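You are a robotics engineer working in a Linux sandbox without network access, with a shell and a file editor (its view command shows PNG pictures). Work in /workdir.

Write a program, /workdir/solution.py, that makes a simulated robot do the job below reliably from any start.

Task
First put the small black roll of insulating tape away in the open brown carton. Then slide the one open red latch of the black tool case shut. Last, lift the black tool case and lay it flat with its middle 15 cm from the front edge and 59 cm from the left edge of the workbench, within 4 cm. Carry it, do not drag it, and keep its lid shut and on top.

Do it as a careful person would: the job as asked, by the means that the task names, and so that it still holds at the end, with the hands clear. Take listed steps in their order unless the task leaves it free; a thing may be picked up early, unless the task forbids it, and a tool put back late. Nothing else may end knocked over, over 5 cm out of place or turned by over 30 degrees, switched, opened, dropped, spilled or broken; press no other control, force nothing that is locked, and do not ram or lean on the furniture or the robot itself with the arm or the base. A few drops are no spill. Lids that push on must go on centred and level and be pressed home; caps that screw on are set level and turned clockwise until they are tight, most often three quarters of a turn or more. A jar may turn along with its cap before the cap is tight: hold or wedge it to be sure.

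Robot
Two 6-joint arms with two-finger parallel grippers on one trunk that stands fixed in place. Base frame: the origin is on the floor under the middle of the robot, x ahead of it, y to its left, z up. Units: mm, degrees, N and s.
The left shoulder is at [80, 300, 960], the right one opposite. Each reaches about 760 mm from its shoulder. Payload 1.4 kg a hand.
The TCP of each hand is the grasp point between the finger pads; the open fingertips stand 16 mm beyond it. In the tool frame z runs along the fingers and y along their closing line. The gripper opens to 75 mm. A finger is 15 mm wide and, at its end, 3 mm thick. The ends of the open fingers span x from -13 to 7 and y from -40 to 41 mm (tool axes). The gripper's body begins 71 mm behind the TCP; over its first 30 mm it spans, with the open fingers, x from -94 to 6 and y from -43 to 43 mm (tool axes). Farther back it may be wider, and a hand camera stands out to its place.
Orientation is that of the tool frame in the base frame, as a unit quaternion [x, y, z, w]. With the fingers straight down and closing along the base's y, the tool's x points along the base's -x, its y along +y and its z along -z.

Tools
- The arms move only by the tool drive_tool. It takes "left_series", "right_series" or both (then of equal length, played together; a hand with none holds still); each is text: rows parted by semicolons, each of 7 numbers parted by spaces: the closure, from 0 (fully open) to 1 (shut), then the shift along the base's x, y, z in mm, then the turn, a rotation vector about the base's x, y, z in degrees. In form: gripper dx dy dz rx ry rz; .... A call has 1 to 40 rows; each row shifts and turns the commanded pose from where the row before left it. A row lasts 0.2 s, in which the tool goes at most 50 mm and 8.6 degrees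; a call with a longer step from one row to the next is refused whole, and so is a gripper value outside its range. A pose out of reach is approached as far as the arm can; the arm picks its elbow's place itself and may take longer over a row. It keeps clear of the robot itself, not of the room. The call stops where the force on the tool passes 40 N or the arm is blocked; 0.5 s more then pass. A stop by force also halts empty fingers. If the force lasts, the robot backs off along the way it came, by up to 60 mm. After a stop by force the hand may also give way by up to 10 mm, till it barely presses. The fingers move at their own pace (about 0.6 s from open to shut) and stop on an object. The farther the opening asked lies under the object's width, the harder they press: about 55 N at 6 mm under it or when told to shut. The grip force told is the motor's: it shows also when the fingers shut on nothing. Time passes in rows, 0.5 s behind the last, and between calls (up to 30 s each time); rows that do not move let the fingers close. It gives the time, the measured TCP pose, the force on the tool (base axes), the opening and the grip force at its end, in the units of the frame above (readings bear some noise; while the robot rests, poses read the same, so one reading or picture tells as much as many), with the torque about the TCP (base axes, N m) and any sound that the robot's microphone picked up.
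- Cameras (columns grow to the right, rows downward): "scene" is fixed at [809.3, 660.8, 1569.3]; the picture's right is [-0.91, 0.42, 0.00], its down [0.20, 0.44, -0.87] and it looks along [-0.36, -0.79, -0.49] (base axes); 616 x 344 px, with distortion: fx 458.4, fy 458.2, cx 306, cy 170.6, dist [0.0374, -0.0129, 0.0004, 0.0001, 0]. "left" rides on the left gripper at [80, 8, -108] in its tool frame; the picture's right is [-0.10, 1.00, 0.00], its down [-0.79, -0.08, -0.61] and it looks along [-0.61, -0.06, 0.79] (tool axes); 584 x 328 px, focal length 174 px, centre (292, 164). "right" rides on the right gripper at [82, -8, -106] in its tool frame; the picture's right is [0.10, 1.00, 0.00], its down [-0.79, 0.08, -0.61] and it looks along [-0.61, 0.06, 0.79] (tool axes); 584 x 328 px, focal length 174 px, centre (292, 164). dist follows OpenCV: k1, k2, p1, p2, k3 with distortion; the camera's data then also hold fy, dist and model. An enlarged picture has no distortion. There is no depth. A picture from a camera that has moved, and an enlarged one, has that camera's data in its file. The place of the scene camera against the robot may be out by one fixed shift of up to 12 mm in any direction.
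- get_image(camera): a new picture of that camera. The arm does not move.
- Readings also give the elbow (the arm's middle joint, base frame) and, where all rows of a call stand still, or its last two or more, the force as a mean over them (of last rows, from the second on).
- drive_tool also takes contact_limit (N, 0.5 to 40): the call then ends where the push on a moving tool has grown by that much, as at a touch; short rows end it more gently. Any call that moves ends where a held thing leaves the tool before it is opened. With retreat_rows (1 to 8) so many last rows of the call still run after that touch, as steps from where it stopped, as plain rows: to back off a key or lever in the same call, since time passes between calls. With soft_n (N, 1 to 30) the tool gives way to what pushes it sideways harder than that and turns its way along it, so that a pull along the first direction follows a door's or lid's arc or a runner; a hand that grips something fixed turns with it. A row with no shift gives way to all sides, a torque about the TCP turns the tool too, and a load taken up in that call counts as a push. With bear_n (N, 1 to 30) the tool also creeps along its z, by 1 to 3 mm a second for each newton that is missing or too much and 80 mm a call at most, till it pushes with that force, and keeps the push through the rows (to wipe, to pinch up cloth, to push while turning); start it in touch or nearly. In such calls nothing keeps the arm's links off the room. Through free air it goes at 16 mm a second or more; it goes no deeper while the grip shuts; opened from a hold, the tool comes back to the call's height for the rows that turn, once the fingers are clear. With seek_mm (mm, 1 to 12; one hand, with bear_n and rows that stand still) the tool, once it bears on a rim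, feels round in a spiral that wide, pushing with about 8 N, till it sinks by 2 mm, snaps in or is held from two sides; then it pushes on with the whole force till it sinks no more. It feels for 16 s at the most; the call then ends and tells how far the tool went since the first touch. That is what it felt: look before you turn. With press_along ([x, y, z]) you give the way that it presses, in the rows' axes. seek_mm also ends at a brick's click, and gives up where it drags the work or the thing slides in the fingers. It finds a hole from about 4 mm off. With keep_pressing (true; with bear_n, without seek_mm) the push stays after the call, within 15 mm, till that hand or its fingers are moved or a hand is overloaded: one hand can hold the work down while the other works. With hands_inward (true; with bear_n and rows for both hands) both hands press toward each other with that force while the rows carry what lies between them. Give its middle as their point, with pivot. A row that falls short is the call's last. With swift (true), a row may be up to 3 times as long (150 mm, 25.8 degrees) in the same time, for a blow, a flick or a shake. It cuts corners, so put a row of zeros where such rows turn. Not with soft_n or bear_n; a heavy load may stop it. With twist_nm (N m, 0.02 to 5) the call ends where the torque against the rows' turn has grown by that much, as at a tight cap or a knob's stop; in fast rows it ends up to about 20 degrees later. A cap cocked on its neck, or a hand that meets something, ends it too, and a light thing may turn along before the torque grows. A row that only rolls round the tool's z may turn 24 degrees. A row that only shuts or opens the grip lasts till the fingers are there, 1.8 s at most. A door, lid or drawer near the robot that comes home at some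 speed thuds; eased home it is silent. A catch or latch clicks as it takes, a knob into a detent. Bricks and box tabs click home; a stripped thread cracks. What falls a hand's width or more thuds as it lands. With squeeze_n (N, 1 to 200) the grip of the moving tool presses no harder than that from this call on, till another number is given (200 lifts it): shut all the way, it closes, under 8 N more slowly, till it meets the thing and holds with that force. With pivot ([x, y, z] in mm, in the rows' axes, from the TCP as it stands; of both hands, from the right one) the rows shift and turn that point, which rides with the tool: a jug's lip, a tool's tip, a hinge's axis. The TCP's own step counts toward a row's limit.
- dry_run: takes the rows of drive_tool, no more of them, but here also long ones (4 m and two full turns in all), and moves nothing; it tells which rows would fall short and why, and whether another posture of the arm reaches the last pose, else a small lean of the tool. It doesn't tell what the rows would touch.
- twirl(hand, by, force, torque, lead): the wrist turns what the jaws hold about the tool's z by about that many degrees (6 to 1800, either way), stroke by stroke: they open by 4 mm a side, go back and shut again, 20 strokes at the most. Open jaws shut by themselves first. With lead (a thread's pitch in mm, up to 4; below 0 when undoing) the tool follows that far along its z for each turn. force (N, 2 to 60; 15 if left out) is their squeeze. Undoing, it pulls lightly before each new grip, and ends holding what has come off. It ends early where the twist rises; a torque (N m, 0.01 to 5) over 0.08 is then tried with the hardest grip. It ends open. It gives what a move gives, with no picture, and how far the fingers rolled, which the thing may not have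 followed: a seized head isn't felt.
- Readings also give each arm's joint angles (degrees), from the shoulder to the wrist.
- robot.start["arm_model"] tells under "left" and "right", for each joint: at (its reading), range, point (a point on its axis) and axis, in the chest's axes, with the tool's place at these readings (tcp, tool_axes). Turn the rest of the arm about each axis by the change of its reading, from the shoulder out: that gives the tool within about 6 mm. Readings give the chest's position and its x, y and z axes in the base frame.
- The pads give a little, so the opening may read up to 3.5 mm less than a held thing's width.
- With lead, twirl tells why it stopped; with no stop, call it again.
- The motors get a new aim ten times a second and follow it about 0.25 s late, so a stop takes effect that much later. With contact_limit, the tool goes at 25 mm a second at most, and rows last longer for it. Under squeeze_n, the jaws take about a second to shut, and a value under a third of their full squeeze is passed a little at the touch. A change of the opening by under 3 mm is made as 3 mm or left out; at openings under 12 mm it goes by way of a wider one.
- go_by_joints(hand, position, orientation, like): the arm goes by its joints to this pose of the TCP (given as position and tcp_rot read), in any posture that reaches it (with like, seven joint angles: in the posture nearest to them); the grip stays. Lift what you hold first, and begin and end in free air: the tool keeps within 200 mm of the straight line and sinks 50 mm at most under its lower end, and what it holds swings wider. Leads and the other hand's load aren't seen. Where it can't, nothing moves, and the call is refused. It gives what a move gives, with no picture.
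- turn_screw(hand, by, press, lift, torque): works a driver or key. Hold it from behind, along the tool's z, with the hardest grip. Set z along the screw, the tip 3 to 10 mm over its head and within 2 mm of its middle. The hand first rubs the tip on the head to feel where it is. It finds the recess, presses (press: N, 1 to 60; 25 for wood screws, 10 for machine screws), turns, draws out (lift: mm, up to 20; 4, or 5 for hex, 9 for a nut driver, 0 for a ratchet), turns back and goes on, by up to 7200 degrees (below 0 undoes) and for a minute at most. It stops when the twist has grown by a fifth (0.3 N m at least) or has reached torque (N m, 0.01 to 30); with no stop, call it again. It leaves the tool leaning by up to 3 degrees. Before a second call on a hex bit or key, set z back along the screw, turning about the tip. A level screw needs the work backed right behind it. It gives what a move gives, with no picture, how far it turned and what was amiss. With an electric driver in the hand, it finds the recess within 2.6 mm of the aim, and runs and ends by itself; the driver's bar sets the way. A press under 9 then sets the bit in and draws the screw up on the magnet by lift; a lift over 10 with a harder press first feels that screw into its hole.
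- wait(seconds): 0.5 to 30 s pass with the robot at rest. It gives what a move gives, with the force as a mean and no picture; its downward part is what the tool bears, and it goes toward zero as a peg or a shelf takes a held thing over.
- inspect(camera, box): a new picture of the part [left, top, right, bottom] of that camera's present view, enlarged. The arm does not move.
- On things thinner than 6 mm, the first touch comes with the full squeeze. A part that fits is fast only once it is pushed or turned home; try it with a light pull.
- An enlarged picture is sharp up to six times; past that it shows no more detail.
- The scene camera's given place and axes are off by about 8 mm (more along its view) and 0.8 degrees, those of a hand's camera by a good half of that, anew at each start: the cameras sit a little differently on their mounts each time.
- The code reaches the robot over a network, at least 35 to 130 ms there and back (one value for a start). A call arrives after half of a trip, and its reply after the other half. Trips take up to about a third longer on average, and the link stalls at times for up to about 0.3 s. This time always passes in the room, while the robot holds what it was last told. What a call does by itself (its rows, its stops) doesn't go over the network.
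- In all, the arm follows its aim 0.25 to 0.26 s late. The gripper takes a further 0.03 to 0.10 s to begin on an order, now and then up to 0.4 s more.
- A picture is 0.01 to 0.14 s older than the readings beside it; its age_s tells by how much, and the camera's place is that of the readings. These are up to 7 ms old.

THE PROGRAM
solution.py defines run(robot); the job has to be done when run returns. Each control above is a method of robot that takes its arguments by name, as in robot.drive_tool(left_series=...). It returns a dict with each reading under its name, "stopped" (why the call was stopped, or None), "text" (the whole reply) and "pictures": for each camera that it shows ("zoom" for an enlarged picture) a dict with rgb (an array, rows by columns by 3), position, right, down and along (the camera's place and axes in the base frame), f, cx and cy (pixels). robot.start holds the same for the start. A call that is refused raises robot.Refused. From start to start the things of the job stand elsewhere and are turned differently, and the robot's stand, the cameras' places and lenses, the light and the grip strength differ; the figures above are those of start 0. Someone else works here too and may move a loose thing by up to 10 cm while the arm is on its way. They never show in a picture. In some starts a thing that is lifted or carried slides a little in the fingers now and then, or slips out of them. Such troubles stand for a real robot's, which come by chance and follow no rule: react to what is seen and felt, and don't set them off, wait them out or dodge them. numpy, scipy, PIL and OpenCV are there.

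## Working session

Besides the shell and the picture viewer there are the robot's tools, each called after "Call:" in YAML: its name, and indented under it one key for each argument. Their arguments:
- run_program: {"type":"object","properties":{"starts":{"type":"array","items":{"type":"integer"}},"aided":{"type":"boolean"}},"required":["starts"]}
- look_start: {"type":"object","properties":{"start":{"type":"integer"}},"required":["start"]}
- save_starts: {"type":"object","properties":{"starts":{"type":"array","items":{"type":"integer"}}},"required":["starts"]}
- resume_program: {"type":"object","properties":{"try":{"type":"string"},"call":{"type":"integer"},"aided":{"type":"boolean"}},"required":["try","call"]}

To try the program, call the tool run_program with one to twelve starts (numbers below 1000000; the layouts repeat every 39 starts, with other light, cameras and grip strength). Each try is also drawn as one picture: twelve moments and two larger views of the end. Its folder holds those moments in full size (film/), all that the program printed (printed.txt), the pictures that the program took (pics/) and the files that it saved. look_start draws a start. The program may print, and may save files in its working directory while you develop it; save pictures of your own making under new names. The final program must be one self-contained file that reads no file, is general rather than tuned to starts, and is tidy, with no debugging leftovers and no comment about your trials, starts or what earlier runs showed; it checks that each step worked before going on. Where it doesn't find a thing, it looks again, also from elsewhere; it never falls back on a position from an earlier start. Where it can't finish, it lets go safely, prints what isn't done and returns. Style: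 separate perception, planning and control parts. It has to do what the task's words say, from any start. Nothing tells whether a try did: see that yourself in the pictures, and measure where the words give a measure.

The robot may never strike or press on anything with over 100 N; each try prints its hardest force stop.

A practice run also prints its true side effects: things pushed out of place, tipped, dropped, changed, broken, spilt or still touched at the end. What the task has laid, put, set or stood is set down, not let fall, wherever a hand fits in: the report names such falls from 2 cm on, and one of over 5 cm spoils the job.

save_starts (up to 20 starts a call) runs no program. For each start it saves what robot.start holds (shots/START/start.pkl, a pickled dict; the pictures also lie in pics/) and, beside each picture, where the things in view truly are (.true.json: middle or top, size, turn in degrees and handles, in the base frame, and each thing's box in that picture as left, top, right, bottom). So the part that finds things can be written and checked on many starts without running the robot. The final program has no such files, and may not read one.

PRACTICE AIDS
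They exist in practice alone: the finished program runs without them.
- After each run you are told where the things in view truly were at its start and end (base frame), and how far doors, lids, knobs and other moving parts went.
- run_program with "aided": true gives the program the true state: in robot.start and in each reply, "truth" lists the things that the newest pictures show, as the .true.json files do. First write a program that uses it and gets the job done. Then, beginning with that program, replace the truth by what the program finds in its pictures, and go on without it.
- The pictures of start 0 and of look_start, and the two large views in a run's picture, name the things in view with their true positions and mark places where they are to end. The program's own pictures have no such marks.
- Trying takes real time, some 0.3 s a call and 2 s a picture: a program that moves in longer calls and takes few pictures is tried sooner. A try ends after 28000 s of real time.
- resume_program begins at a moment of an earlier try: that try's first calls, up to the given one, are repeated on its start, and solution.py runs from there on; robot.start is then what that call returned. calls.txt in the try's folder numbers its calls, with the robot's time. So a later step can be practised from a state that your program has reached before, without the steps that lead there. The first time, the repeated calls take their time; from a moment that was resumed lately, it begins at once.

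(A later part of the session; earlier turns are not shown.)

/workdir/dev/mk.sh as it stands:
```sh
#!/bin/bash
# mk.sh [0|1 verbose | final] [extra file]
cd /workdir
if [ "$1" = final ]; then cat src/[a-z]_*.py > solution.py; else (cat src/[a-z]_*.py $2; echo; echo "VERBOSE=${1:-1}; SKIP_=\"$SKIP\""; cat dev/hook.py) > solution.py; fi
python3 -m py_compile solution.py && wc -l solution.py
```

Call:
run_program:
  starts: [129,130,131,132,133,134,135,136,137,138,139,140]

```text
start 129: the program ran to its end; ended at 281 s after 127 calls; force stops 0; side effects: none; picture: runs/060_start129/film.png
truly, at the start (base frame, mm): insulating tape roll middle [670.0, -470.0, 984.0], turned -90.0 degrees; small carton middle [447.0, -114.0, 934.0], turned 64.0 degrees; left case latch middle [561.0, -308.0, 938.0], slid to 26.0 (shut 0.0, open 26.0); tool case middle [663.0, -435.0, 919.0], turned -90.0 degrees; workbench top top [680.0, -710.0, 900.0], turned -90.0 degrees; back carton flap middle [389.0, -86.0, 1001.0], turned to -0.0 degrees (shut -100.0, open 104.0); side carton flap middle [467.0, -72.0, 986.0], turned to 0.0 degrees (shut -130.0, open 80.0); cable scrap middle [683.0, 440.0, 904.0], turned -90.0 degrees; right case latch middle [548.0, -539.0, 938.0], slid to 0.0 (shut 0.0, open 26.0); tool case lid middle [665.0, -435.0, 962.0], turned to -0.0 degrees (shut 0.0, open 175.0); wired control panel middle [696.0, -133.0, 922.0], turned -90.0 degrees
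truly, at the end (base frame, mm): insulating tape roll middle [460.0, -122.0, 932.0], turned -5.0 degrees; small carton middle [447.0, -114.0, 934.0], turned 64.0 degrees; left case latch middle [366.0, -316.0, 938.0], slid to 0.0 (shut 0.0, open 26.0); tool case middle [489.0, -410.0, 919.0], turned -85.0 degrees; workbench top top [680.0, -710.0, 900.0], turned -90.0 degrees; tool case lid middle [490.0, -410.0, 962.0], turned to -0.0 degrees (shut 0.0, open 175.0); right case latch middle [383.0, -524.0, 938.0], slid to 0.0 (shut 0.0, open 26.0); cable scrap middle [622.0, 421.0, 904.0], turned -50.0 degrees; back carton flap middle [389.0, -86.0, 1001.0], turned to -0.0 degrees (shut -100.0, open 104.0); side carton flap middle [467.0, -72.0, 986.0], turned to 0.0 degrees (shut -130.0, open 80.0); brass spacer middle [474.0, -104.0, 914.0], turned 104.0 degrees; flux pen middle [641.0, -651.0, 910.0], turned 138.0 degrees
truly, parts that move: left case latch slides from 0 (shut) to 26 (open) mm: 26 at the start, -0 to 26 on the way, 0 at the end; back carton flap turns from -100 (shut) to 104 (open) degrees: -0 at the start, -0 to -0 on the way, -0 at the end; side carton flap turns from -130 (shut) to 80 (open) degrees: 0 at the start, 0 to 0 on the way, 0 at the end; right case latch slides from 0 (shut) to 26 (open) mm: 0 at the start, 0 to 0 on the way, 0 at the end; tool case lid turns from 0 (shut) to 175 (open) degrees: -0 at the start, -0 to -0 on the way, -0 at the end; lamp upper arm turns from -30 (shut) to 50 (open) degrees: -0 at the start, -0 to -0 on the way, -0 at the end; drill trigger slides from 0 (shut) to 8 (open) mm: -0 at the start, -0 to -0 on the way, -0 at the end; lamp lower arm turns from -3 (shut) to 45 (open) degrees: -0 at the start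, -0 to -0 on the way, -0 at the end
Done.

start 130: the program ran to its end; ended at 399 s after 183 calls; force stops 0; side effects: none; picture: runs/060_start130/film.png
truly, at the start (base frame, mm): insulating tape roll middle [720.0, -370.0, 984.0], turned -90.0 degrees; small carton middle [460.0, 50.0, 934.0], turned -60.0 degrees; tool case middle [713.0, -335.0, 919.0], turned -90.0 degrees; workbench top top [730.0, -610.0, 900.0], turned -90.0 degrees; back carton flap middle [516.0, 82.0, 1001.0], turned to -0.0 degrees (shut -100.0, open 104.0); side carton flap middle [483.0, 9.0, 986.0], turned to 0.0 degrees (shut -130.0, open 80.0); right case latch middle [598.0, -439.0, 938.0], slid to 0.0 (shut 0.0, open 26.0); cable scrap middle [672.0, 521.0, 904.0], turned -50.0 degrees; cable scrap middle [733.0, 540.0, 904.0], turned -90.0 degrees; tool case lid middle [715.0, -335.0, 962.0], turned to -0.0 degrees (shut 0.0, open 175.0)
truly, at the end (base frame, mm): insulating tape roll middle [438.0, 39.0, 932.0], turned -71.0 degrees; small carton middle [460.0, 50.0, 934.0], turned -60.0 degrees; left case latch middle [430.0, -230.0, 938.0], slid to 0.0 (shut 0.0, open 26.0); tool case middle [552.0, -326.0, 919.0], turned -86.0 degrees; workbench top top [730.0, -610.0, 900.0], turned -90.0 degrees; tool case lid middle [554.0, -326.0, 962.0], turned to -0.0 degrees (shut 0.0, open 175.0); right case latch middle [444.0, -438.0, 938.0], slid to 0.0 (shut 0.0, open 26.0); back carton flap middle [516.0, 82.0, 1001.0], turned to -0.0 degrees (shut -100.0, open 104.0); side carton flap middle [483.0, 9.0, 986.0], turned to 0.0 degrees (shut -130.0, open 80.0); cable scrap middle [672.0, 521.0, 904.0], turned -50.0 degrees; flux pen middle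 [691.0, -551.0, 910.0], turned 138.0 degrees; magnifier lamp key middle [677.0, -587.0, 1421.0], slid to -0.0 (shut 0.0, open 2.0); lamp upper arm middle [880.0, -341.0, 1316.0], turned to -0.0 degrees (shut -30.0, open 50.0); flux pen cap middle [686.0, -583.0, 910.0], turned 99.0 degrees; cordless drill middle [850.0, -547.0, 1040.0], turned -123.0 degrees; magnifier lamp head middle [756.0, -582.0, 1403.0], turned to -0.0 degrees (shut -40.0, open 40.0)
truly, parts that move: back carton flap turns from -100 (shut) to 104 (open) degrees: -0 at the start, -0 to -0 on the way, -0 at the end; side carton flap turns from -130 (shut) to 80 (open) degrees: 0 at the start, 0 to 0 on the way, 0 at the end; right case latch slides from 0 (shut) to 26 (open) mm: 0 at the start, 0 to 0 on the way, 0 at the end; tool case lid turns from 0 (shut) to 175 (open) degrees: -0 at the start, -0 to 0.3 on the way, -0 at the end; left case latch slides from 0 (shut) to 26 (open) mm: 26 at the start, -0 to 26 on the way, 0 at the end; lamp upper arm turns from -30 (shut) to 50 (open) degrees: -0 at the start, -0 to -0 on the way, -0 at the end; drill trigger slides from 0 (shut) to 8 (open) mm: -0 at the start, -0 to -0 on the way, -0 at the end; lamp lower arm turns from -3 (shut) to 45 (open) degrees: -0 at the start, -0 to -0 on the way, -0 at the end
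Setback: the tape is not where it was.
Setback: the case sags in the fingers.
Done.

start 131: the program ran to its end; ended at 284 s after 126 calls; force stops 0; side effects: none; picture: runs/060_start131/film.png
truly, at the start (base frame, mm): insulating tape roll middle [670.0, -420.0, 984.0], turned -90.0 degrees; small carton middle [519.0, -78.0, 934.0], turned -67.0 degrees; left case latch middle [561.0, -258.0, 938.0], slid to 26.0 (shut 0.0, open 26.0); tool case middle [663.0, -385.0, 919.0], turned -90.0 degrees; workbench top top [680.0, -660.0, 900.0], turned -90.0 degrees; brass spacer middle [509.0, -105.0, 914.0], turned -27.0 degrees; cable scrap middle [622.0, 471.0, 904.0], turned -50.0 degrees; side carton flap middle [537.0, -121.0, 986.0], turned to 0.0 degrees (shut -130.0, open 80.0); brass spacer middle [518.0, -76.0, 914.0], turned -47.0 degrees; right case latch middle [548.0, -489.0, 938.0], slid to 0.0 (shut 0.0, open 26.0); cable scrap middle [683.0, 490.0, 904.0], turned -90.0 degrees; tool case lid middle [665.0, -385.0, 962.0], turned to -0.0 degrees (shut 0.0, open 175.0); back carton flap middle [579.0, -53.0, 1001.0], turned to -0.0 degrees (shut -100.0, open 104.0); wired control panel middle [696.0, -83.0, 922.0], turned -90.0 degrees; flux pen middle [641.0, -601.0, 910.0], turned 138.0 degrees
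truly, at the end (base frame, mm): insulating tape roll middle [502.0, -88.0, 932.0], turned -125.0 degrees; small carton middle [519.0, -78.0, 934.0], turned -67.0 degrees; left case latch middle [377.0, -279.0, 938.0], slid to 0.0 (shut 0.0, open 26.0); tool case middle [495.0, -379.0, 919.0], turned -88.0 degrees; workbench top top [680.0, -660.0, 900.0], turned -90.0 degrees; tool case lid middle [496.0, -379.0, 962.0], turned to -0.0 degrees (shut 0.0, open 175.0); right case latch middle [383.0, -487.0, 938.0], slid to 0.0 (shut 0.0, open 26.0); cable scrap middle [622.0, 471.0, 904.0], turned -50.0 degrees; cable scrap middle [683.0, 490.0, 904.0], turned -90.0 degrees; side carton flap middle [537.0, -121.0, 986.0], turned to 0.0 degrees (shut -130.0, open 80.0); brass spacer middle [518.0, -76.0, 914.0], turned -47.0 degrees; back carton flap middle [579.0, -53.0, 1001.0], turned to -0.0 degrees (shut -100.0, open 104.0); flux pen middle [641.0, -601.0, 910.0], turned 138.0 degrees
truly, parts that move: left case latch slides from 0 (shut) to 26 (open) mm: 26 at the start, -0 to 26 on the way, 0 at the end; side carton flap turns from -130 (shut) to 80 (open) degrees: 0 at the start, 0 to 0 on the way, 0 at the end; right case latch slides from 0 (shut) to 26 (open) mm: 0 at the start, 0 to 0 on the way, 0 at the end; tool case lid turns from 0 (shut) to 175 (open) degrees: -0 at the start, -0 to -0 on the way, -0 at the end; back carton flap turns from -100 (shut) to 104 (open) degrees: -0 at the start, -0 to -0 on the way, -0 at the end; drill trigger slides from 0 (shut) to 8 (open) mm: -0 at the start, -0 to -0 on the way, -0 at the end; lamp upper arm turns from -30 (shut) to 50 (open) degrees: -0 at the start, -0 to -0 on the way, -0 at the end; lamp lower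 arm turns from -3 (shut) to 45 (open) degrees: -0 at the start, -0 to -0 on the way, -0 at the end
Done.

start 132: the program ran to its end; ended at 312 s after 143 calls; force stops 0; side effects: none; picture: runs/060_start132/film.png
truly, at the start (base frame, mm): insulating tape roll middle [670.0, -370.0, 984.0], turned -90.0 degrees; small carton middle [435.0, 53.0, 934.0], turned 94.0 degrees; left case latch middle [561.0, -208.0, 938.0], slid to 26.0 (shut 0.0, open 26.0); tool case middle [663.0, -335.0, 919.0], turned -90.0 degrees; workbench top top [680.0, -610.0, 900.0], turned -90.0 degrees; side carton flap middle [432.0, 100.0, 986.0], turned to 0.0 degrees (shut -130.0, open 80.0); back carton flap middle [371.0, 49.0, 1001.0], turned to -0.0 degrees (shut -100.0, open 104.0); brass spacer middle [457.0, 29.0, 914.0], turned 94.0 degrees; right case latch middle [548.0, -439.0, 938.0], slid to 0.0 (shut 0.0, open 26.0); cable scrap middle [622.0, 521.0, 904.0], turned -50.0 degrees; cable scrap middle [683.0, 540.0, 904.0], turned -90.0 degrees; tool case lid middle [665.0, -335.0, 962.0], turned to -0.0 degrees (shut 0.0, open 175.0); flux pen middle [641.0, -551.0, 910.0], turned 138.0 degrees; flux pen cap middle [636.0, -583.0, 910.0], turned 99.0 degrees; wired control panel middle [696.0, -33.0, 922.0], turned -90.0 degrees
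truly, at the end (base frame, mm): insulating tape roll middle [450.0, 50.0, 932.0], turned 13.0 degrees; small carton middle [435.0, 53.0, 934.0], turned 94.0 degrees; left case latch middle [397.0, -247.0, 938.0], slid to 0.0 (shut 0.0, open 26.0); tool case middle [506.0, -357.0, 919.0], turned -93.0 degrees; workbench top top [680.0, -610.0, 900.0], turned -90.0 degrees; side carton flap middle [432.0, 100.0, 986.0], turned to 0.0 degrees (shut -130.0, open 80.0); tool case lid middle [508.0, -357.0, 962.0], turned to -0.0 degrees (shut 0.0, open 175.0); right case latch middle [387.0, -456.0, 938.0], slid to 0.0 (shut 0.0, open 26.0); back carton flap middle [371.0, 49.0, 1001.0], turned to -0.0 degrees (shut -100.0, open 104.0); brass spacer middle [457.0, 29.0, 914.0], turned 94.0 degrees; cable scrap middle [622.0, 521.0, 904.0], turned -50.0 degrees; cable scrap middle [683.0, 540.0, 904.0], turned -90.0 degrees; flux pen middle [641.0, -551.0, 910.0], turned 138.0 degrees; flux pen cap middle [636.0, -583.0, 910.0], turned 99.0 degrees
truly, parts that move: left case latch slides from 0 (shut) to 26 (open) mm: 26 at the start, -0 to 26 on the way, 0 at the end; side carton flap turns from -130 (shut) to 80 (open) degrees: 0 at the start, 0 to 0 on the way, 0 at the end; back carton flap turns from -100 (shut) to 104 (open) degrees: -0 at the start, -0 to -0 on the way, -0 at the end; right case latch slides from 0 (shut) to 26 (open) mm: 0 at the start, 0 to 0 on the way, 0 at the end; tool case lid turns from 0 (shut) to 175 (open) degrees: -0 at the start, -0 to -0 on the way, -0 at the end; lamp upper arm turns from -30 (shut) to 50 (open) degrees: -0 at the start, -0 to -0 on the way, -0 at the end; lamp lower arm turns from -3 (shut) to 45 (open) degrees: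 -0 at the start, -0 to -0 on the way, -0 at the end; lamp swivel turns from -100 (shut) to 5 (open) degrees: -0 at the start, -0 to -0 on the way, -0 at the end
Done.

start 133: the program ran to its end; ended at 354 s after 149 calls; force stops 1, the hardest at 40 N; side effects: none; picture: runs/060_start133/film.png
truly, at the start (base frame, mm): insulating tape roll middle [620.0, -420.0, 984.0], turned -90.0 degrees; small carton middle [439.0, -25.0, 934.0], turned 78.0 degrees; left case latch middle [511.0, -258.0, 938.0], slid to 26.0 (shut 0.0, open 26.0); tool case middle [613.0, -385.0, 919.0], turned -90.0 degrees; workbench top top [630.0, -660.0, 900.0], turned -90.0 degrees; right case latch middle [498.0, -489.0, 938.0], slid to 0.0 (shut 0.0, open 26.0); side carton flap middle [449.0, 21.0, 986.0], turned to 0.0 degrees (shut -130.0, open 80.0); back carton flap middle [376.0, -12.0, 1001.0], turned to -0.0 degrees (shut -100.0, open 104.0); tool case lid middle [615.0, -385.0, 962.0], turned to -0.0 degrees (shut 0.0, open 175.0); flux pen middle [591.0, -601.0, 910.0], turned 138.0 degrees; brass spacer middle [453.0, -54.0, 914.0], turned 78.0 degrees; flux pen cap middle [586.0, -633.0, 910.0], turned 99.0 degrees
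truly, at the end (base frame, mm): insulating tape roll middle [456.0, -34.0, 932.0], turned -1.0 degrees; small carton middle [439.0, -25.0, 934.0], turned 78.0 degrees; left case latch middle [332.0, -283.0, 938.0], slid to 0.0 (shut 0.0, open 26.0); tool case middle [445.0, -389.0, 919.0], turned -91.0 degrees; workbench top top [630.0, -660.0, 900.0], turned -90.0 degrees; tool case lid middle [447.0, -389.0, 962.0], turned to -0.0 degrees (shut 0.0, open 175.0); right case latch middle [329.0, -492.0, 938.0], slid to 0.0 (shut 0.0, open 26.0); side carton flap middle [449.0, 21.0, 986.0], turned to 0.0 degrees (shut -130.0, open 80.0); back carton flap middle [376.0, -12.0, 1001.0], turned to -0.0 degrees (shut -100.0, open 104.0); cable scrap middle [572.0, 471.0, 904.0], turned -50.0 degrees; cable scrap middle [633.0, 490.0, 904.0], turned -90.0 degrees; flux pen middle [591.0, -601.0, 910.0], turned 138.0 degrees
truly, parts that move: left case latch slides from 0 (shut) to 26 (open) mm: 26 at the start, -0 to 26 on the way, 0 at the end; right case latch slides from 0 (shut) to 26 (open) mm: 0 at the start, 0 to 0 on the way, 0 at the end; side carton flap turns from -130 (shut) to 80 (open) degrees: 0 at the start, 0 to 0 on the way, 0 at the end; back carton flap turns from -100 (shut) to 104 (open) degrees: -0 at the start, -0 to -0 on the way, -0 at the end; tool case lid turns from 0 (shut) to 175 (open) degrees: -0 at the start, -0 to 0.1 on the way, -0 at the end; drill trigger slides from 0 (shut) to 8 (open) mm: -0 at the start, -0 to -0 on the way, -0 at the end; lamp upper arm turns from -30 (shut) to 50 (open) degrees: -0 at the start, -0 to -0 on the way, -0 at the end; left battery release tab slides from 0 (shut) to 3 (open) mm: -0 at the start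, -0 to -0 on the way, -0 at the end
Done.

start 134: the program ran to its end; ended at 308 s after 148 calls; force stops 0; side effects: none; picture: runs/060_start134/film.png
truly, at the start (base frame, mm): insulating tape roll middle [620.0, -470.0, 984.0], turned -90.0 degrees; small carton middle [458.0, -82.0, 934.0], turned 40.0 degrees; left case latch middle [511.0, -308.0, 938.0], slid to 26.0 (shut 0.0, open 26.0); tool case middle [613.0, -435.0, 919.0], turned -90.0 degrees; workbench top top [630.0, -710.0, 900.0], turned -90.0 degrees; right case latch middle [498.0, -539.0, 938.0], slid to 0.0 (shut 0.0, open 26.0); back carton flap middle [416.0, -33.0, 1001.0], turned to -0.0 degrees (shut -100.0, open 104.0); tool case lid middle [615.0, -435.0, 962.0], turned to -0.0 degrees (shut 0.0, open 175.0); side carton flap middle [494.0, -52.0, 986.0], turned to 0.0 degrees (shut -130.0, open 80.0); flux pen middle [591.0, -651.0, 910.0], turned 138.0 degrees; brass spacer middle [452.0, -113.0, 914.0], turned 40.0 degrees; brass spacer middle [456.0, -83.0, 914.0], turned 60.0 degrees; flux pen cap middle [586.0, -683.0, 910.0], turned 99.0 degrees
truly, at the end (base frame, mm): insulating tape roll middle [468.0, -101.0, 932.0], turned -32.0 degrees; small carton middle [458.0, -82.0, 934.0], turned 40.0 degrees; left case latch middle [332.0, -329.0, 938.0], slid to -0.0 (shut 0.0, open 26.0); tool case middle [448.0, -433.0, 919.0], turned -90.0 degrees; workbench top top [630.0, -710.0, 900.0], turned -90.0 degrees; tool case lid middle [450.0, -433.0, 962.0], turned to -0.0 degrees (shut 0.0, open 175.0); cable scrap middle [572.0, 421.0, 904.0], turned -50.0 degrees; back carton flap middle [416.0, -33.0, 1001.0], turned to -0.0 degrees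 (shut -100.0, open 104.0); flux pen middle [591.0, -651.0, 910.0], turned 138.0 degrees; cable scrap middle [633.0, 440.0, 904.0], turned -90.0 degrees; lamp upper arm middle [780.0, -441.0, 1316.0], turned to -0.0 degrees (shut -30.0, open 50.0); flux pen cap middle [586.0, -683.0, 910.0], turned 99.0 degrees; cordless drill middle [750.0, -647.0, 1040.0], turned -123.0 degrees; magnifier lamp head middle [656.0, -682.0, 1403.0], turned to -0.0 degrees (shut -40.0, open 40.0); side carton flap middle [494.0, -52.0, 986.0], turned to 0.0 degrees (shut -130.0, open 80.0); brass spacer middle [456.0, -83.0, 914.0], turned 60.0 degrees
truly, parts that move: left case latch slides from 0 (shut) to 26 (open) mm: 26 at the start, -0 to 26 on the way, -0 at the end; right case latch slides from 0 (shut) to 26 (open) mm: 0 at the start, 0 to 0 on the way, 0 at the end; back carton flap turns from -100 (shut) to 104 (open) degrees: -0 at the start, -0 to -0 on the way, -0 at the end; tool case lid turns from 0 (shut) to 175 (open) degrees: -0 at the start, -0 to -0 on the way, -0 at the end; side carton flap turns from -130 (shut) to 80 (open) degrees: 0 at the start, 0 to 0 on the way, 0 at the end; lamp upper arm turns from -30 (shut) to 50 (open) degrees: -0 at the start, -0 to -0 on the way, -0 at the end; lamp lower arm turns from -3 (shut) to 45 (open) degrees: -0 at the start, -0 to -0 on the way, -0 at the end; lamp swivel turns from -100 (shut) to 5 (open) degrees: -0 at the start, -0 to -0 on the way, -0 at the end
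Setback: the case sags in the fingers.
Done.

start 135: the program ran to its end; ended at 351 s after 163 calls; force stops 0; side effects: none; picture: runs/060_start135/film.png
truly, at the start (base frame, mm): insulating tape roll middle [720.0, -370.0, 984.0], turned -90.0 degrees; small carton middle [461.0, 23.0, 934.0], turned 117.0 degrees; left case latch middle [611.0, -208.0, 938.0], slid to 26.0 (shut 0.0, open 26.0); tool case middle [713.0, -335.0, 919.0], turned -90.0 degrees; workbench top top [730.0, -610.0, 900.0], turned -90.0 degrees; side carton flap middle [440.0, 65.0, 986.0], turned to 0.0 degrees (shut -130.0, open 80.0); back carton flap middle [404.0, -7.0, 1001.0], turned to -0.0 degrees (shut -100.0, open 104.0); right case latch middle [598.0, -439.0, 938.0], slid to 0.0 (shut 0.0, open 26.0); cable scrap middle [672.0, 521.0, 904.0], turned -50.0 degrees; cable scrap middle [733.0, 540.0, 904.0], turned -90.0 degrees; tool case lid middle [715.0, -335.0, 962.0], turned to -0.0 degrees (shut 0.0, open 175.0)
truly, at the end (base frame, mm): insulating tape roll middle [480.0, 26.0, 932.0], turned 14.0 degrees; small carton middle [461.0, 23.0, 934.0], turned 117.0 degrees; left case latch middle [428.0, -232.0, 938.0], slid to 0.0 (shut 0.0, open 26.0); tool case middle [540.0, -340.0, 919.0], turned -91.0 degrees; workbench top top [730.0, -610.0, 900.0], turned -90.0 degrees; right case latch middle [422.0, -441.0, 938.0], slid to 0.0 (shut 0.0, open 26.0); tool case lid middle [542.0, -340.0, 962.0], turned to -0.0 degrees (shut 0.0, open 175.0); side carton flap middle [440.0, 65.0, 986.0], turned to 0.0 degrees (shut -130.0, open 80.0); back carton flap middle [404.0, -7.0, 1001.0], turned to -0.0 degrees (shut -100.0, open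 104.0); cable scrap middle [672.0, 521.0, 904.0], turned -50.0 degrees; cable scrap middle [733.0, 540.0, 904.0], turned -90.0 degrees; flux pen middle [691.0, -551.0, 910.0], turned 138.0 degrees
truly, parts that move: left case latch slides from 0 (shut) to 26 (open) mm: 26 at the start, -0 to 26 on the way, 0 at the end; side carton flap turns from -130 (shut) to 80 (open) degrees: 0 at the start, 0 to 0 on the way, 0 at the end; back carton flap turns from -100 (shut) to 104 (open) degrees: -0 at the start, -0 to -0 on the way, -0 at the end; right case latch slides from 0 (shut) to 26 (open) mm: 0 at the start, 0 to 0 on the way, 0 at the end; tool case lid turns from 0 (shut) to 175 (open) degrees: -0 at the start, -0 to -0 on the way, -0 at the end; lamp upper arm turns from -30 (shut) to 50 (open) degrees: -0 at the start, -0 to -0 on the way, -0 at the end; drill trigger slides from 0 (shut) to 8 (open) mm: -0 at the start, -0 to -0 on the way, -0 at the end; lamp lower arm turns from -3 (shut) to 45 (open) degrees: -0 at the start, -0 to -0 on the way, -0 at the end
Done.

start 136: the program ran to its end; ended at 290 s after 129 calls; force stops 0; side effects: none; picture: runs/060_start136/film.png
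truly, at the start (base frame, mm): insulating tape roll middle [670.0, -370.0, 984.0], turned -90.0 degrees; small carton middle [471.0, -106.0, 934.0], turned -95.0 degrees; left case latch middle [561.0, -208.0, 938.0], slid to 26.0 (shut 0.0, open 26.0); tool case middle [663.0, -335.0, 919.0], turned -90.0 degrees; workbench top top [680.0, -610.0, 900.0], turned -90.0 degrees; brass spacer middle [449.0, -125.0, 914.0], turned -55.0 degrees; side carton flap middle [467.0, -153.0, 986.0], turned to 0.0 degrees (shut -130.0, open 80.0); right case latch middle [548.0, -439.0, 938.0], slid to 0.0 (shut 0.0, open 26.0); cable scrap middle [622.0, 521.0, 904.0], turned -50.0 degrees; back carton flap middle [535.0, -111.0, 1001.0], turned to -0.0 degrees (shut -100.0, open 104.0); tool case lid middle [665.0, -335.0, 962.0], turned to -0.0 degrees (shut 0.0, open 175.0); cable scrap middle [683.0, 540.0, 904.0], turned -90.0 degrees; flux pen middle [641.0, -551.0, 910.0], turned 138.0 degrees; flux pen cap middle [636.0, -583.0, 910.0], turned 99.0 degrees; wired control panel middle [696.0, -33.0, 922.0], turned -90.0 degrees
truly, at the end (base frame, mm): insulating tape roll middle [451.0, -97.0, 932.0], turned -100.0 degrees; small carton middle [471.0, -106.0, 934.0], turned -95.0 degrees; left case latch middle [369.0, -255.0, 938.0], slid to 0.0 (shut 0.0, open 26.0); tool case middle [497.0, -342.0, 919.0], turned -82.0 degrees; workbench top top [680.0, -610.0, 900.0], turned -90.0 degrees; right case latch middle [398.0, -461.0, 938.0], slid to 0.0 (shut 0.0, open 26.0); tool case lid middle [499.0, -342.0, 962.0], turned to -0.0 degrees (shut 0.0, open 175.0); side carton flap middle [467.0, -153.0, 986.0], turned to 0.0 degrees (shut -130.0, open 80.0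); cable scrap middle [622.0, 521.0, 904.0], turned -50.0 degrees; back carton flap middle [535.0, -111.0, 1001.0], turned to -0.0 degrees (shut -100.0, open 104.0); cable scrap middle [683.0, 540.0, 904.0], turned -90.0 degrees; flux pen middle [641.0, -551.0, 910.0], turned 138.0 degrees; flux pen cap middle [636.0, -583.0, 910.0], turned 99.0 degrees; wired control panel middle [696.0, -33.0, 922.0], turned -90.0 degrees
truly, parts that move: left case latch slides from 0 (shut) to 26 (open) mm: 26 at the start, -0 to 26 on the way, 0 at the end; side carton flap turns from -130 (shut) to 80 (open) degrees: 0 at the start, 0 to 0 on the way, 0 at the end; right case latch slides from 0 (shut) to 26 (open) mm: 0 at the start, 0 to 0 on the way, 0 at the end; back carton flap turns from -100 (shut) to 104 (open) degrees: -0 at the start, -0 to -0 on the way, -0 at the end; tool case lid turns from 0 (shut) to 175 (open) degrees: -0 at the start, -0 to -0 on the way, -0 at the end; lamp upper arm turns from -30 (shut) to 50 (open) degrees: -0 at the start, -0 to -0 on the way, -0 at the end; drill trigger slides from 0 (shut) to 8 (open) mm: -0 at the start, -0 to -0 on the way, -0 at the end; lamp lower arm turns from -3 (shut) to 45 (open) degrees: -0 at the start, -0 to -0 on the way, -0 at the end
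Done.

start 137: the program ran to its end; ended at 295 s after 137 calls; force stops 0; side effects: none; picture: runs/060_start137/film.png
truly, at the start (base frame, mm): insulating tape roll middle [670.0, -420.0, 984.0], turned -90.0 degrees; small carton middle [476.0, -126.0, 934.0], turned -63.0 degrees; left case latch middle [561.0, -258.0, 938.0], slid to 26.0 (shut 0.0, open 26.0); tool case middle [663.0, -385.0, 919.0], turned -90.0 degrees; workbench top top [680.0, -660.0, 900.0], turned -90.0 degrees; brass spacer middle [468.0, -154.0, 914.0], turned -23.0 degrees; brass spacer middle [447.0, -113.0, 914.0], turned -63.0 degrees; brass spacer middle [475.0, -124.0, 914.0], turned -43.0 degrees; side carton flap middle [498.0, -168.0, 986.0], turned to 0.0 degrees (shut -130.0, open 80.0); cable scrap middle [622.0, 471.0, 904.0], turned -50.0 degrees; right case latch middle [548.0, -489.0, 938.0], slid to 0.0 (shut 0.0, open 26.0); back carton flap middle [533.0, -96.0, 1001.0], turned to -0.0 degrees (shut -100.0, open 104.0); cable scrap middle [683.0, 490.0, 904.0], turned -90.0 degrees; tool case lid middle [665.0, -385.0, 962.0], turned to -0.0 degrees (shut 0.0, open 175.0); wired control panel middle [696.0, -83.0, 922.0], turned -90.0 degrees; flux pen middle [641.0, -601.0, 910.0], turned 138.0 degrees
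truly, at the end (base frame, mm): insulating tape roll middle [459.0, -132.0, 932.0], turned -128.0 degrees; small carton middle [476.0, -126.0, 934.0], turned -63.0 degrees; left case latch middle [376.0, -278.0, 938.0], slid to 0.0 (shut 0.0, open 26.0); tool case middle [490.0, -384.0, 919.0], turned -91.0 degrees; workbench top top [680.0, -660.0, 900.0], turned -90.0 degrees; tool case lid middle [491.0, -384.0, 962.0], turned to -0.0 degrees (shut 0.0, open 175.0); right case latch middle [373.0, -487.0, 938.0], slid to 0.0 (shut 0.0, open 26.0); cable scrap middle [622.0, 471.0, 904.0], turned -50.0 degrees; side carton flap middle [498.0, -168.0, 986.0], turned to 0.0 degrees (shut -130.0, open 80.0); cable scrap middle [683.0, 490.0, 904.0], turned -90.0 degrees; brass spacer middle [475.0, -124.0, 914.0], turned -43.0 degrees; back carton flap middle [533.0, -96.0, 1001.0], turned to -0.0 degrees (shut -100.0, open 104.0); flux pen middle [641.0, -601.0, 910.0], turned 138.0 degrees
truly, parts that move: left case latch slides from 0 (shut) to 26 (open) mm: 26 at the start, -0 to 26 on the way, 0 at the end; side carton flap turns from -130 (shut) to 80 (open) degrees: 0 at the start, 0 to 0 on the way, 0 at the end; right case latch slides from 0 (shut) to 26 (open) mm: 0 at the start, 0 to 0 on the way, 0 at the end; back carton flap turns from -100 (shut) to 104 (open) degrees: -0 at the start, -0 to -0 on the way, -0 at the end; tool case lid turns from 0 (shut) to 175 (open) degrees: -0 at the start, -0 to -0 on the way, -0 at the end; lamp lower arm turns from -3 (shut) to 45 (open) degrees: -0 at the start, -0 to -0 on the way, -0 at the end; lamp swivel turns from -100 (shut) to 5 (open) degrees: -0 at the start, -0 to -0 on the way, -0 at the end;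 drill trigger slides from 0 (shut) to 8 (open) mm: -0 at the start, -0 to -0 on the way, -0 at the end
Done.

start 138: the program ran to its end; ended at 307 s after 138 calls; force stops 0; side effects: none; picture: runs/060_start138/film.png
truly, at the start (base frame, mm): insulating tape roll middle [720.0, -420.0, 984.0], turned -90.0 degrees; small carton middle [447.0, -116.0, 934.0], turned 179.0 degrees; left case latch middle [611.0, -258.0, 938.0], slid to 26.0 (shut 0.0, open 26.0); tool case middle [713.0, -385.0, 919.0], turned -90.0 degrees; workbench top top [730.0, -660.0, 900.0], turned -90.0 degrees; back carton flap middle [446.0, -180.0, 1001.0], turned to -0.0 degrees (shut -100.0, open 104.0); side carton flap middle [400.0, -115.0, 986.0], turned to 0.0 degrees (shut -130.0, open 80.0); brass spacer middle [449.0, -116.0, 914.0], turned -161.0 degrees; brass spacer middle [472.0, -97.0, 914.0], turned 179.0 degrees; cable scrap middle [672.0, 471.0, 904.0], turned -50.0 degrees; right case latch middle [598.0, -489.0, 938.0], slid to 0.0 (shut 0.0, open 26.0); cable scrap middle [733.0, 490.0, 904.0], turned -90.0 degrees; tool case lid middle [715.0, -385.0, 962.0], turned to -0.0 degrees (shut 0.0, open 175.0)
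truly, at the end (base frame, mm): insulating tape roll middle [447.0, -97.0, 932.0], turned -100.0 degrees; small carton middle [447.0, -116.0, 934.0], turned 179.0 degrees; left case latch middle [442.0, -284.0, 938.0], slid to -0.0 (shut 0.0, open 26.0); tool case middle [562.0, -382.0, 919.0], turned -87.0 degrees; workbench top top [730.0, -660.0, 900.0], turned -90.0 degrees; right case latch middle [453.0, -492.0, 938.0], slid to 0.0 (shut 0.0, open 26.0); tool case lid middle [564.0, -382.0, 962.0], turned to -0.0 degrees (shut 0.0, open 175.0); back carton flap middle [446.0, -180.0, 1001.0], turned to -0.0 degrees (shut -100.0, open 104.0); side carton flap middle [400.0, -115.0, 986.0], turned to 0.0 degrees (shut -130.0, open 80.0); cable scrap middle [672.0, 471.0, 904.0], turned -50.0 degrees; cable scrap middle [733.0, 490.0, 904.0], turned -90.0 degrees; flux pen middle [691.0, -601.0, 910.0], turned 138.0 degrees; flux pen cap middle [686.0, -633.0, 910.0], turned 99.0 degrees
truly, parts that move: left case latch slides from 0 (shut) to 26 (open) mm: 26 at the start, -0 to 26 on the way, -0 at the end; back carton flap turns from -100 (shut) to 104 (open) degrees: -0 at the start, -0 to -0 on the way, -0 at the end; side carton flap turns from -130 (shut) to 80 (open) degrees: 0 at the start, 0 to 0 on the way, 0 at the end; right case latch slides from 0 (shut) to 26 (open) mm: 0 at the start, 0 to 0 on the way, 0 at the end; tool case lid turns from 0 (shut) to 175 (open) degrees: -0 at the start, -0 to -0 on the way, -0 at the end; lamp lower arm turns from -3 (shut) to 45 (open) degrees: -0 at the start, -0 to -0 on the way, -0 at the end; lamp upper arm turns from -30 (shut) to 50 (open) degrees: -0 at the start, -0 to -0 on the way, -0 at the end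; right battery release tab slides from 0 (shut) to 3 (open) mm: -0 at the start, -0 to -0 on the way, -0 at the end
Setback: the tape is not where it was.
Done.

start 139: the program ran to its end; ended at 404 s after 182 calls; force stops 0; side effects: none; picture: runs/060_start139/film.png
truly, at the start (base frame, mm): insulating tape roll middle [670.0, -420.0, 984.0], turned -90.0 degrees; small carton middle [505.0, -116.0, 934.0], turned 97.0 degrees; left case latch middle [561.0, -258.0, 938.0], slid to 26.0 (shut 0.0, open 26.0); tool case middle [663.0, -385.0, 919.0], turned -90.0 degrees; workbench top top [680.0, -660.0, 900.0], turned -90.0 degrees; back carton flap middle [441.0, -123.0, 1001.0], turned to -0.0 degrees (shut -100.0, open 104.0); cable scrap middle [622.0, 471.0, 904.0], turned -50.0 degrees; right case latch middle [548.0, -489.0, 938.0], slid to 0.0 (shut 0.0, open 26.0); side carton flap middle [500.0, -70.0, 986.0], turned to 0.0 degrees (shut -130.0, open 80.0); cable scrap middle [683.0, 490.0, 904.0], turned -90.0 degrees; tool case lid middle [665.0, -385.0, 962.0], turned to -0.0 degrees (shut 0.0, open 175.0); wired control panel middle [696.0, -83.0, 922.0], turned -90.0 degrees; flux pen middle [641.0, -601.0, 910.0], turned 138.0 degrees
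truly, at the end (base frame, mm): insulating tape roll middle [531.0, -119.0, 932.0], turned 22.0 degrees; small carton middle [505.0, -116.0, 934.0], turned 97.0 degrees; left case latch middle [393.0, -282.0, 938.0], slid to 0.0 (shut 0.0, open 26.0); tool case middle [503.0, -390.0, 919.0], turned -92.0 degrees; workbench top top [680.0, -660.0, 900.0], turned -90.0 degrees; tool case lid middle [505.0, -391.0, 962.0], turned to -0.0 degrees (shut 0.0, open 175.0); right case latch middle [385.0, -490.0, 938.0], slid to 0.0 (shut 0.0, open 26.0); cable scrap middle [622.0, 471.0, 904.0], turned -50.0 degrees; back carton flap middle [441.0, -123.0, 1001.0], turned to -0.0 degrees (shut -100.0, open 104.0); cable scrap middle [683.0, 490.0, 904.0], turned -90.0 degrees; flux pen middle [641.0, -601.0, 910.0], turned 138.0 degrees; side carton flap middle [500.0, -70.0, 986.0], turned to 0.0 degrees (shut -130.0, open 80.0); lamp upper arm middle [830.0, -391.0, 1316.0], turned to -0.0 degrees (shut -30.0, open 50.0); flux pen cap middle [636.0, -633.0, 910.0], turned 99.0 degrees; cordless drill middle [800.0, -597.0, 1040.0], turned -123.0 degrees; magnifier lamp head middle [706.0, -632.0, 1403.0], turned to -0.0 degrees (shut -40.0, open 40.0)
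truly, parts that move: left case latch slides from 0 (shut) to 26 (open) mm: 26 at the start, -0 to 26 on the way, 0 at the end; back carton flap turns from -100 (shut) to 104 (open) degrees: -0 at the start, -0 to -0 on the way, -0 at the end; right case latch slides from 0 (shut) to 26 (open) mm: 0 at the start, 0 to 0 on the way, 0 at the end; side carton flap turns from -130 (shut) to 80 (open) degrees: 0 at the start, 0 to 0 on the way, 0 at the end; tool case lid turns from 0 (shut) to 175 (open) degrees: -0 at the start, -0 to 0.2 on the way, -0 at the end; lamp upper arm turns from -30 (shut) to 50 (open) degrees: -0 at the start, -0 to -0 on the way, -0 at the end; left battery release tab slides from 0 (shut) to 3 (open) mm: -0 at the start, -0 to -0 on the way, -0 at the end; right battery release tab slides from 0 (shut) to 3 (open) mm: -0 at the start, -0 to -0 on the way, -0 at the end
Setback: the wrist bends no further.
Setback: the case sags in the fingers.
Done.

start 140: the program ran to its end; ended at 356 s after 163 calls; force stops 0; side effects: none; picture: runs/060_start140/film.png
truly, at the start (base frame, mm): insulating tape roll middle [670.0, -420.0, 984.0], turned -90.0 degrees; small carton middle [474.0, -69.0, 934.0], turned 106.0 degrees; left case latch middle [561.0, -258.0, 938.0], slid to 26.0 (shut 0.0, open 26.0); tool case middle [663.0, -385.0, 919.0], turned -90.0 degrees; workbench top top [680.0, -660.0, 900.0], turned -90.0 degrees; back carton flap middle [412.0, -87.0, 1001.0], turned to -0.0 degrees (shut -100.0, open 104.0); cable scrap middle [622.0, 471.0, 904.0], turned -50.0 degrees; brass spacer middle [475.0, -71.0, 914.0], turned 126.0 degrees; brass spacer middle [500.0, -88.0, 914.0], turned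 106.0 degrees; right case latch middle [548.0, -489.0, 938.0], slid to 0.0 (shut 0.0, open 26.0); brass spacer middle [487.0, -43.0, 914.0], turned 146.0 degrees; side carton flap middle [461.0, -24.0, 986.0], turned to 0.0 degrees (shut -130.0, open 80.0); cable scrap middle [683.0, 490.0, 904.0], turned -90.0 degrees; tool case lid middle [665.0, -385.0, 962.0], turned to -0.0 degrees (shut 0.0, open 175.0); wired control panel middle [696.0, -83.0, 922.0], turned -90.0 degrees; flux pen middle [641.0, -601.0, 910.0], turned 138.0 degrees
truly, at the end (base frame, mm): insulating tape roll middle [496.0, -69.0, 932.0], turned 8.0 degrees; small carton middle [474.0, -69.0, 934.0], turned 106.0 degrees; left case latch middle [393.0, -285.0, 938.0], slid to 0.0 (shut 0.0, open 26.0); tool case middle [501.0, -397.0, 919.0], turned -94.0 degrees; workbench top top [680.0, -660.0, 900.0], turned -90.0 degrees; tool case lid middle [502.0, -397.0, 962.0], turned to -0.0 degrees (shut 0.0, open 175.0); right case latch middle [379.0, -493.0, 938.0], slid to 0.0 (shut 0.0, open 26.0); cable scrap middle [622.0, 471.0, 904.0], turned -50.0 degrees; cable scrap middle [683.0, 490.0, 904.0], turned -90.0 degrees; side carton flap middle [461.0, -24.0, 986.0], turned to 0.0 degrees (shut -130.0, open 80.0); flux pen middle [639.0, -609.0, 910.0], turned 136.0 degrees; back carton flap middle [412.0, -87.0, 1001.0], turned to -0.0 degrees (shut -100.0, open 104.0); lamp upper arm middle [830.0, -391.0, 1316.0], turned to -0.0 degrees (shut -30.0, open 50.0); brass spacer middle [475.0, -71.0, 914.0], turned 126.0 degrees; cordless drill middle [800.0, -597.0, 1040.0], turned -123.0 degrees; magnifier lamp head middle [706.0, -632.0, 1403.0], turned to -0.0 degrees (shut -40.0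, open 40.0)
truly, parts that move: left case latch slides from 0 (shut) to 26 (open) mm: 26 at the start, -0 to 26 on the way, 0 at the end; back carton flap turns from -100 (shut) to 104 (open) degrees: -0 at the start, -0 to -0 on the way, -0 at the end; right case latch slides from 0 (shut) to 26 (open) mm: 0 at the start, 0 to 0 on the way, 0 at the end; side carton flap turns from -130 (shut) to 80 (open) degrees: 0 at the start, 0 to 0 on the way, 0 at the end; tool case lid turns from 0 (shut) to 175 (open) degrees: -0 at the start, -0 to 0.2 on the way, -0 at the end; lamp lower arm turns from -3 (shut) to 45 (open) degrees: -0 at the start, -0 to -0 on the way, -0 at the end; lamp swivel turns from -100 (shut) to 5 (open) degrees: -0 at the start, -0 to -0 on the way, -0 at the end; lamp upper arm turns from -30 (shut) to 50 (open) degrees: -0 at the start, -0 to -0 on the way, -0 at the end
Setback: the case sags in the fingers.
Done.
```

```bash
cd /workdir; cp solution.py dev/final_060.py; cp -r src src_060; dev/mk.sh 0; cat src/c_shapes.py | sed -n '/def bench_corner_shape/,/^def /p'; cat dev/lib.py | head -60
```

```text
1782 solution.py
def bench_corner_shape(eye):
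    marks = []
    for outward, run, spacing in ((-X, -330 * Y, 6), (Y, 250 * X, 4)):
        inner, outer = -BAND_WIDTH * outward, -BAND_HEIGHT * (eye @ outward > 0) * Z
        for edge, to_band in ((inner, outer - inner), (outer, inner - outer)):
            marks.append(marks_along(TO_LIGHT, [edge + 0.03 * run, edge + run], spacing).rising_to(to_band, eye))
        marks.append(marks_along(WHITE, [(inner + outer) / 2, (inner + outer) / 2 + run], spacing))
    return marks


import glob,json,pickle,time,sys
for f in sorted(glob.glob('/workdir/src/[a-z]_*.py')): exec(compile(open(f).read(),f,'exec'))
np.set_printoptions(suppress=True,precision=1,linewidth=200)
def load(f):
    c=json.load(open(f[:-4]+'.json')); c['rgb']=cv2.imread(f)[...,::-1].copy(); return c
def truth(s):
    T={}
    for c in ('left','right','scene'):
        T.update({t['name']:t for t in json.load(open(f'/workdir/shots/{s%39}/pics/000_{c}.true.json'))['things']})
    return T
def start(s): return pickle.load(open(f'/workdir/shots/{s}/start.pkl','rb'))
def draw(view,shape,s,k=2,im=None,gain=1.3,txt=''):
    if im is None: im=cv2.resize(np.clip(view.rgb[...,::-1]*gain,0,255).astype(np.uint8),None,fx=k,fy=k,interpolation=cv2.INTER_CUBIC)
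    f=Fit(view,shape,s,np.ones(7)); pl=view.placed(s.values[None])
    for m in f.marks:
        px,n=f.seen(m,pl)
        for (u,v),nn in zip(px[0],n[0]):
            if abs(u)>3000 or abs(v)>3000: continue
            c=(int(round((u+.5)*k-.5)),int(round((v+.5)*k-.5)))
            cv2.circle(im,c,1,[(255,0,255),(0,255,255),(0,255,0)][m.cue.order],-1)
            if m.cue.order==1: cv2.line(im,c,(int(c[0]+4*nn.real),int(c[1]+4*nn.imag)),(0,200,255),1)
    cv2.putText(im,txt,(5,18),0,0.55,(0,255,255),1)
    return im
def sheet(ims,cols,out='/workdir/pics/a.png'):
    h=max(i.shape[0] for i in ims); w=max(i.shape[1] for i in ims)
    ims=[cv2.copyMakeBorder(i,0,h-i.shape[0],0,w-i.shape[1],0) for i in ims]
    while len(ims)%cols: ims.append(ims[0]*0)
    cv2.imwrite(out,np.vstack([np.hstack(ims[i:i+cols]) for i in range(0,len(ims),cols)]))
def tool(r,h='right'): return Pose(np.array(r[h+'_position'],float),Rotation.from_quat(r[h+'_tcp_rot']).as_matrix())
def calib(pic,T,w):
    v=View(pic); v.camera=T.inverse()@v.camera; v.pivot=v.camera.p; sh=fingers_shape(w)
    f=best_fits(v,sh,[sighting((0,0,0))],(4,4,4,0,.3,.3,.3),tries=1500,blur_mm=3,keep=3)[0]
    (p,),(Rm,)=v.placed(f.values[None]); return Pose(p,Rm).inverse(),f
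def hview(pic,T,w,fix):
    v=View(pic,T.p); v.camera=T@fix@T.inverse()@v.camera; v.hide([T.apply(s) for s in gripper_solids(w)]); return v
def handpics(d,h='right'):
    L=pickle.load(open(d+'/log.pkl','rb')); out=[]; r=None
    for i,x in enumerate(L):
        if h+'_position' in x: r=x
        for k,p in x.get('pictures',{}).items():
            if np.linalg.norm(np.array(p['position'])-r[h+'_position'])<150: out.append((i,k,p,tool(r,h),r[h+'_gripper_width']))
    return out
def lastrun(s): return sorted(glob.glob(f'/workdir/runs/*_start{s}'))[-1]
def fits(d):
    out=[]
    for e in pickle.load(open(d+'/log.pkl','rb')):
        if e[0]!='fit': continue
        _,call,name,v,g,spread,val,m,t=e
        V=View(dict(rgb=v['rgb'],position=v['camera'][0],right=v['camera'][1][:,0],down=v['camera'][1][:,1],along=v['camera'][1][:,2],f=v['focal'][0],fy=v['focal'][1],cx=v['centre'][0],cy=v['centre'][1],dist=v['radial']),v['pivot'])
        V.clear=v['clear'].astype(np.float32)
        kind=[k for k in [*globals().values(),LATCHES[1]] if isinstance(k,Kind) and k.name==name][0]
        out.append(dict(call=call,kind=kind,view=V,guesses=[Sighting(x) for x in g],spread=spread,found=Sighting(val,m),truth=t))
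    return out
def calls(d): return {e[1]:dict(e[4],_n=e[2],_k=e[3]) for e in pickle.load(open(d+'/log.pkl','rb')) if e[0]=='call'}
```

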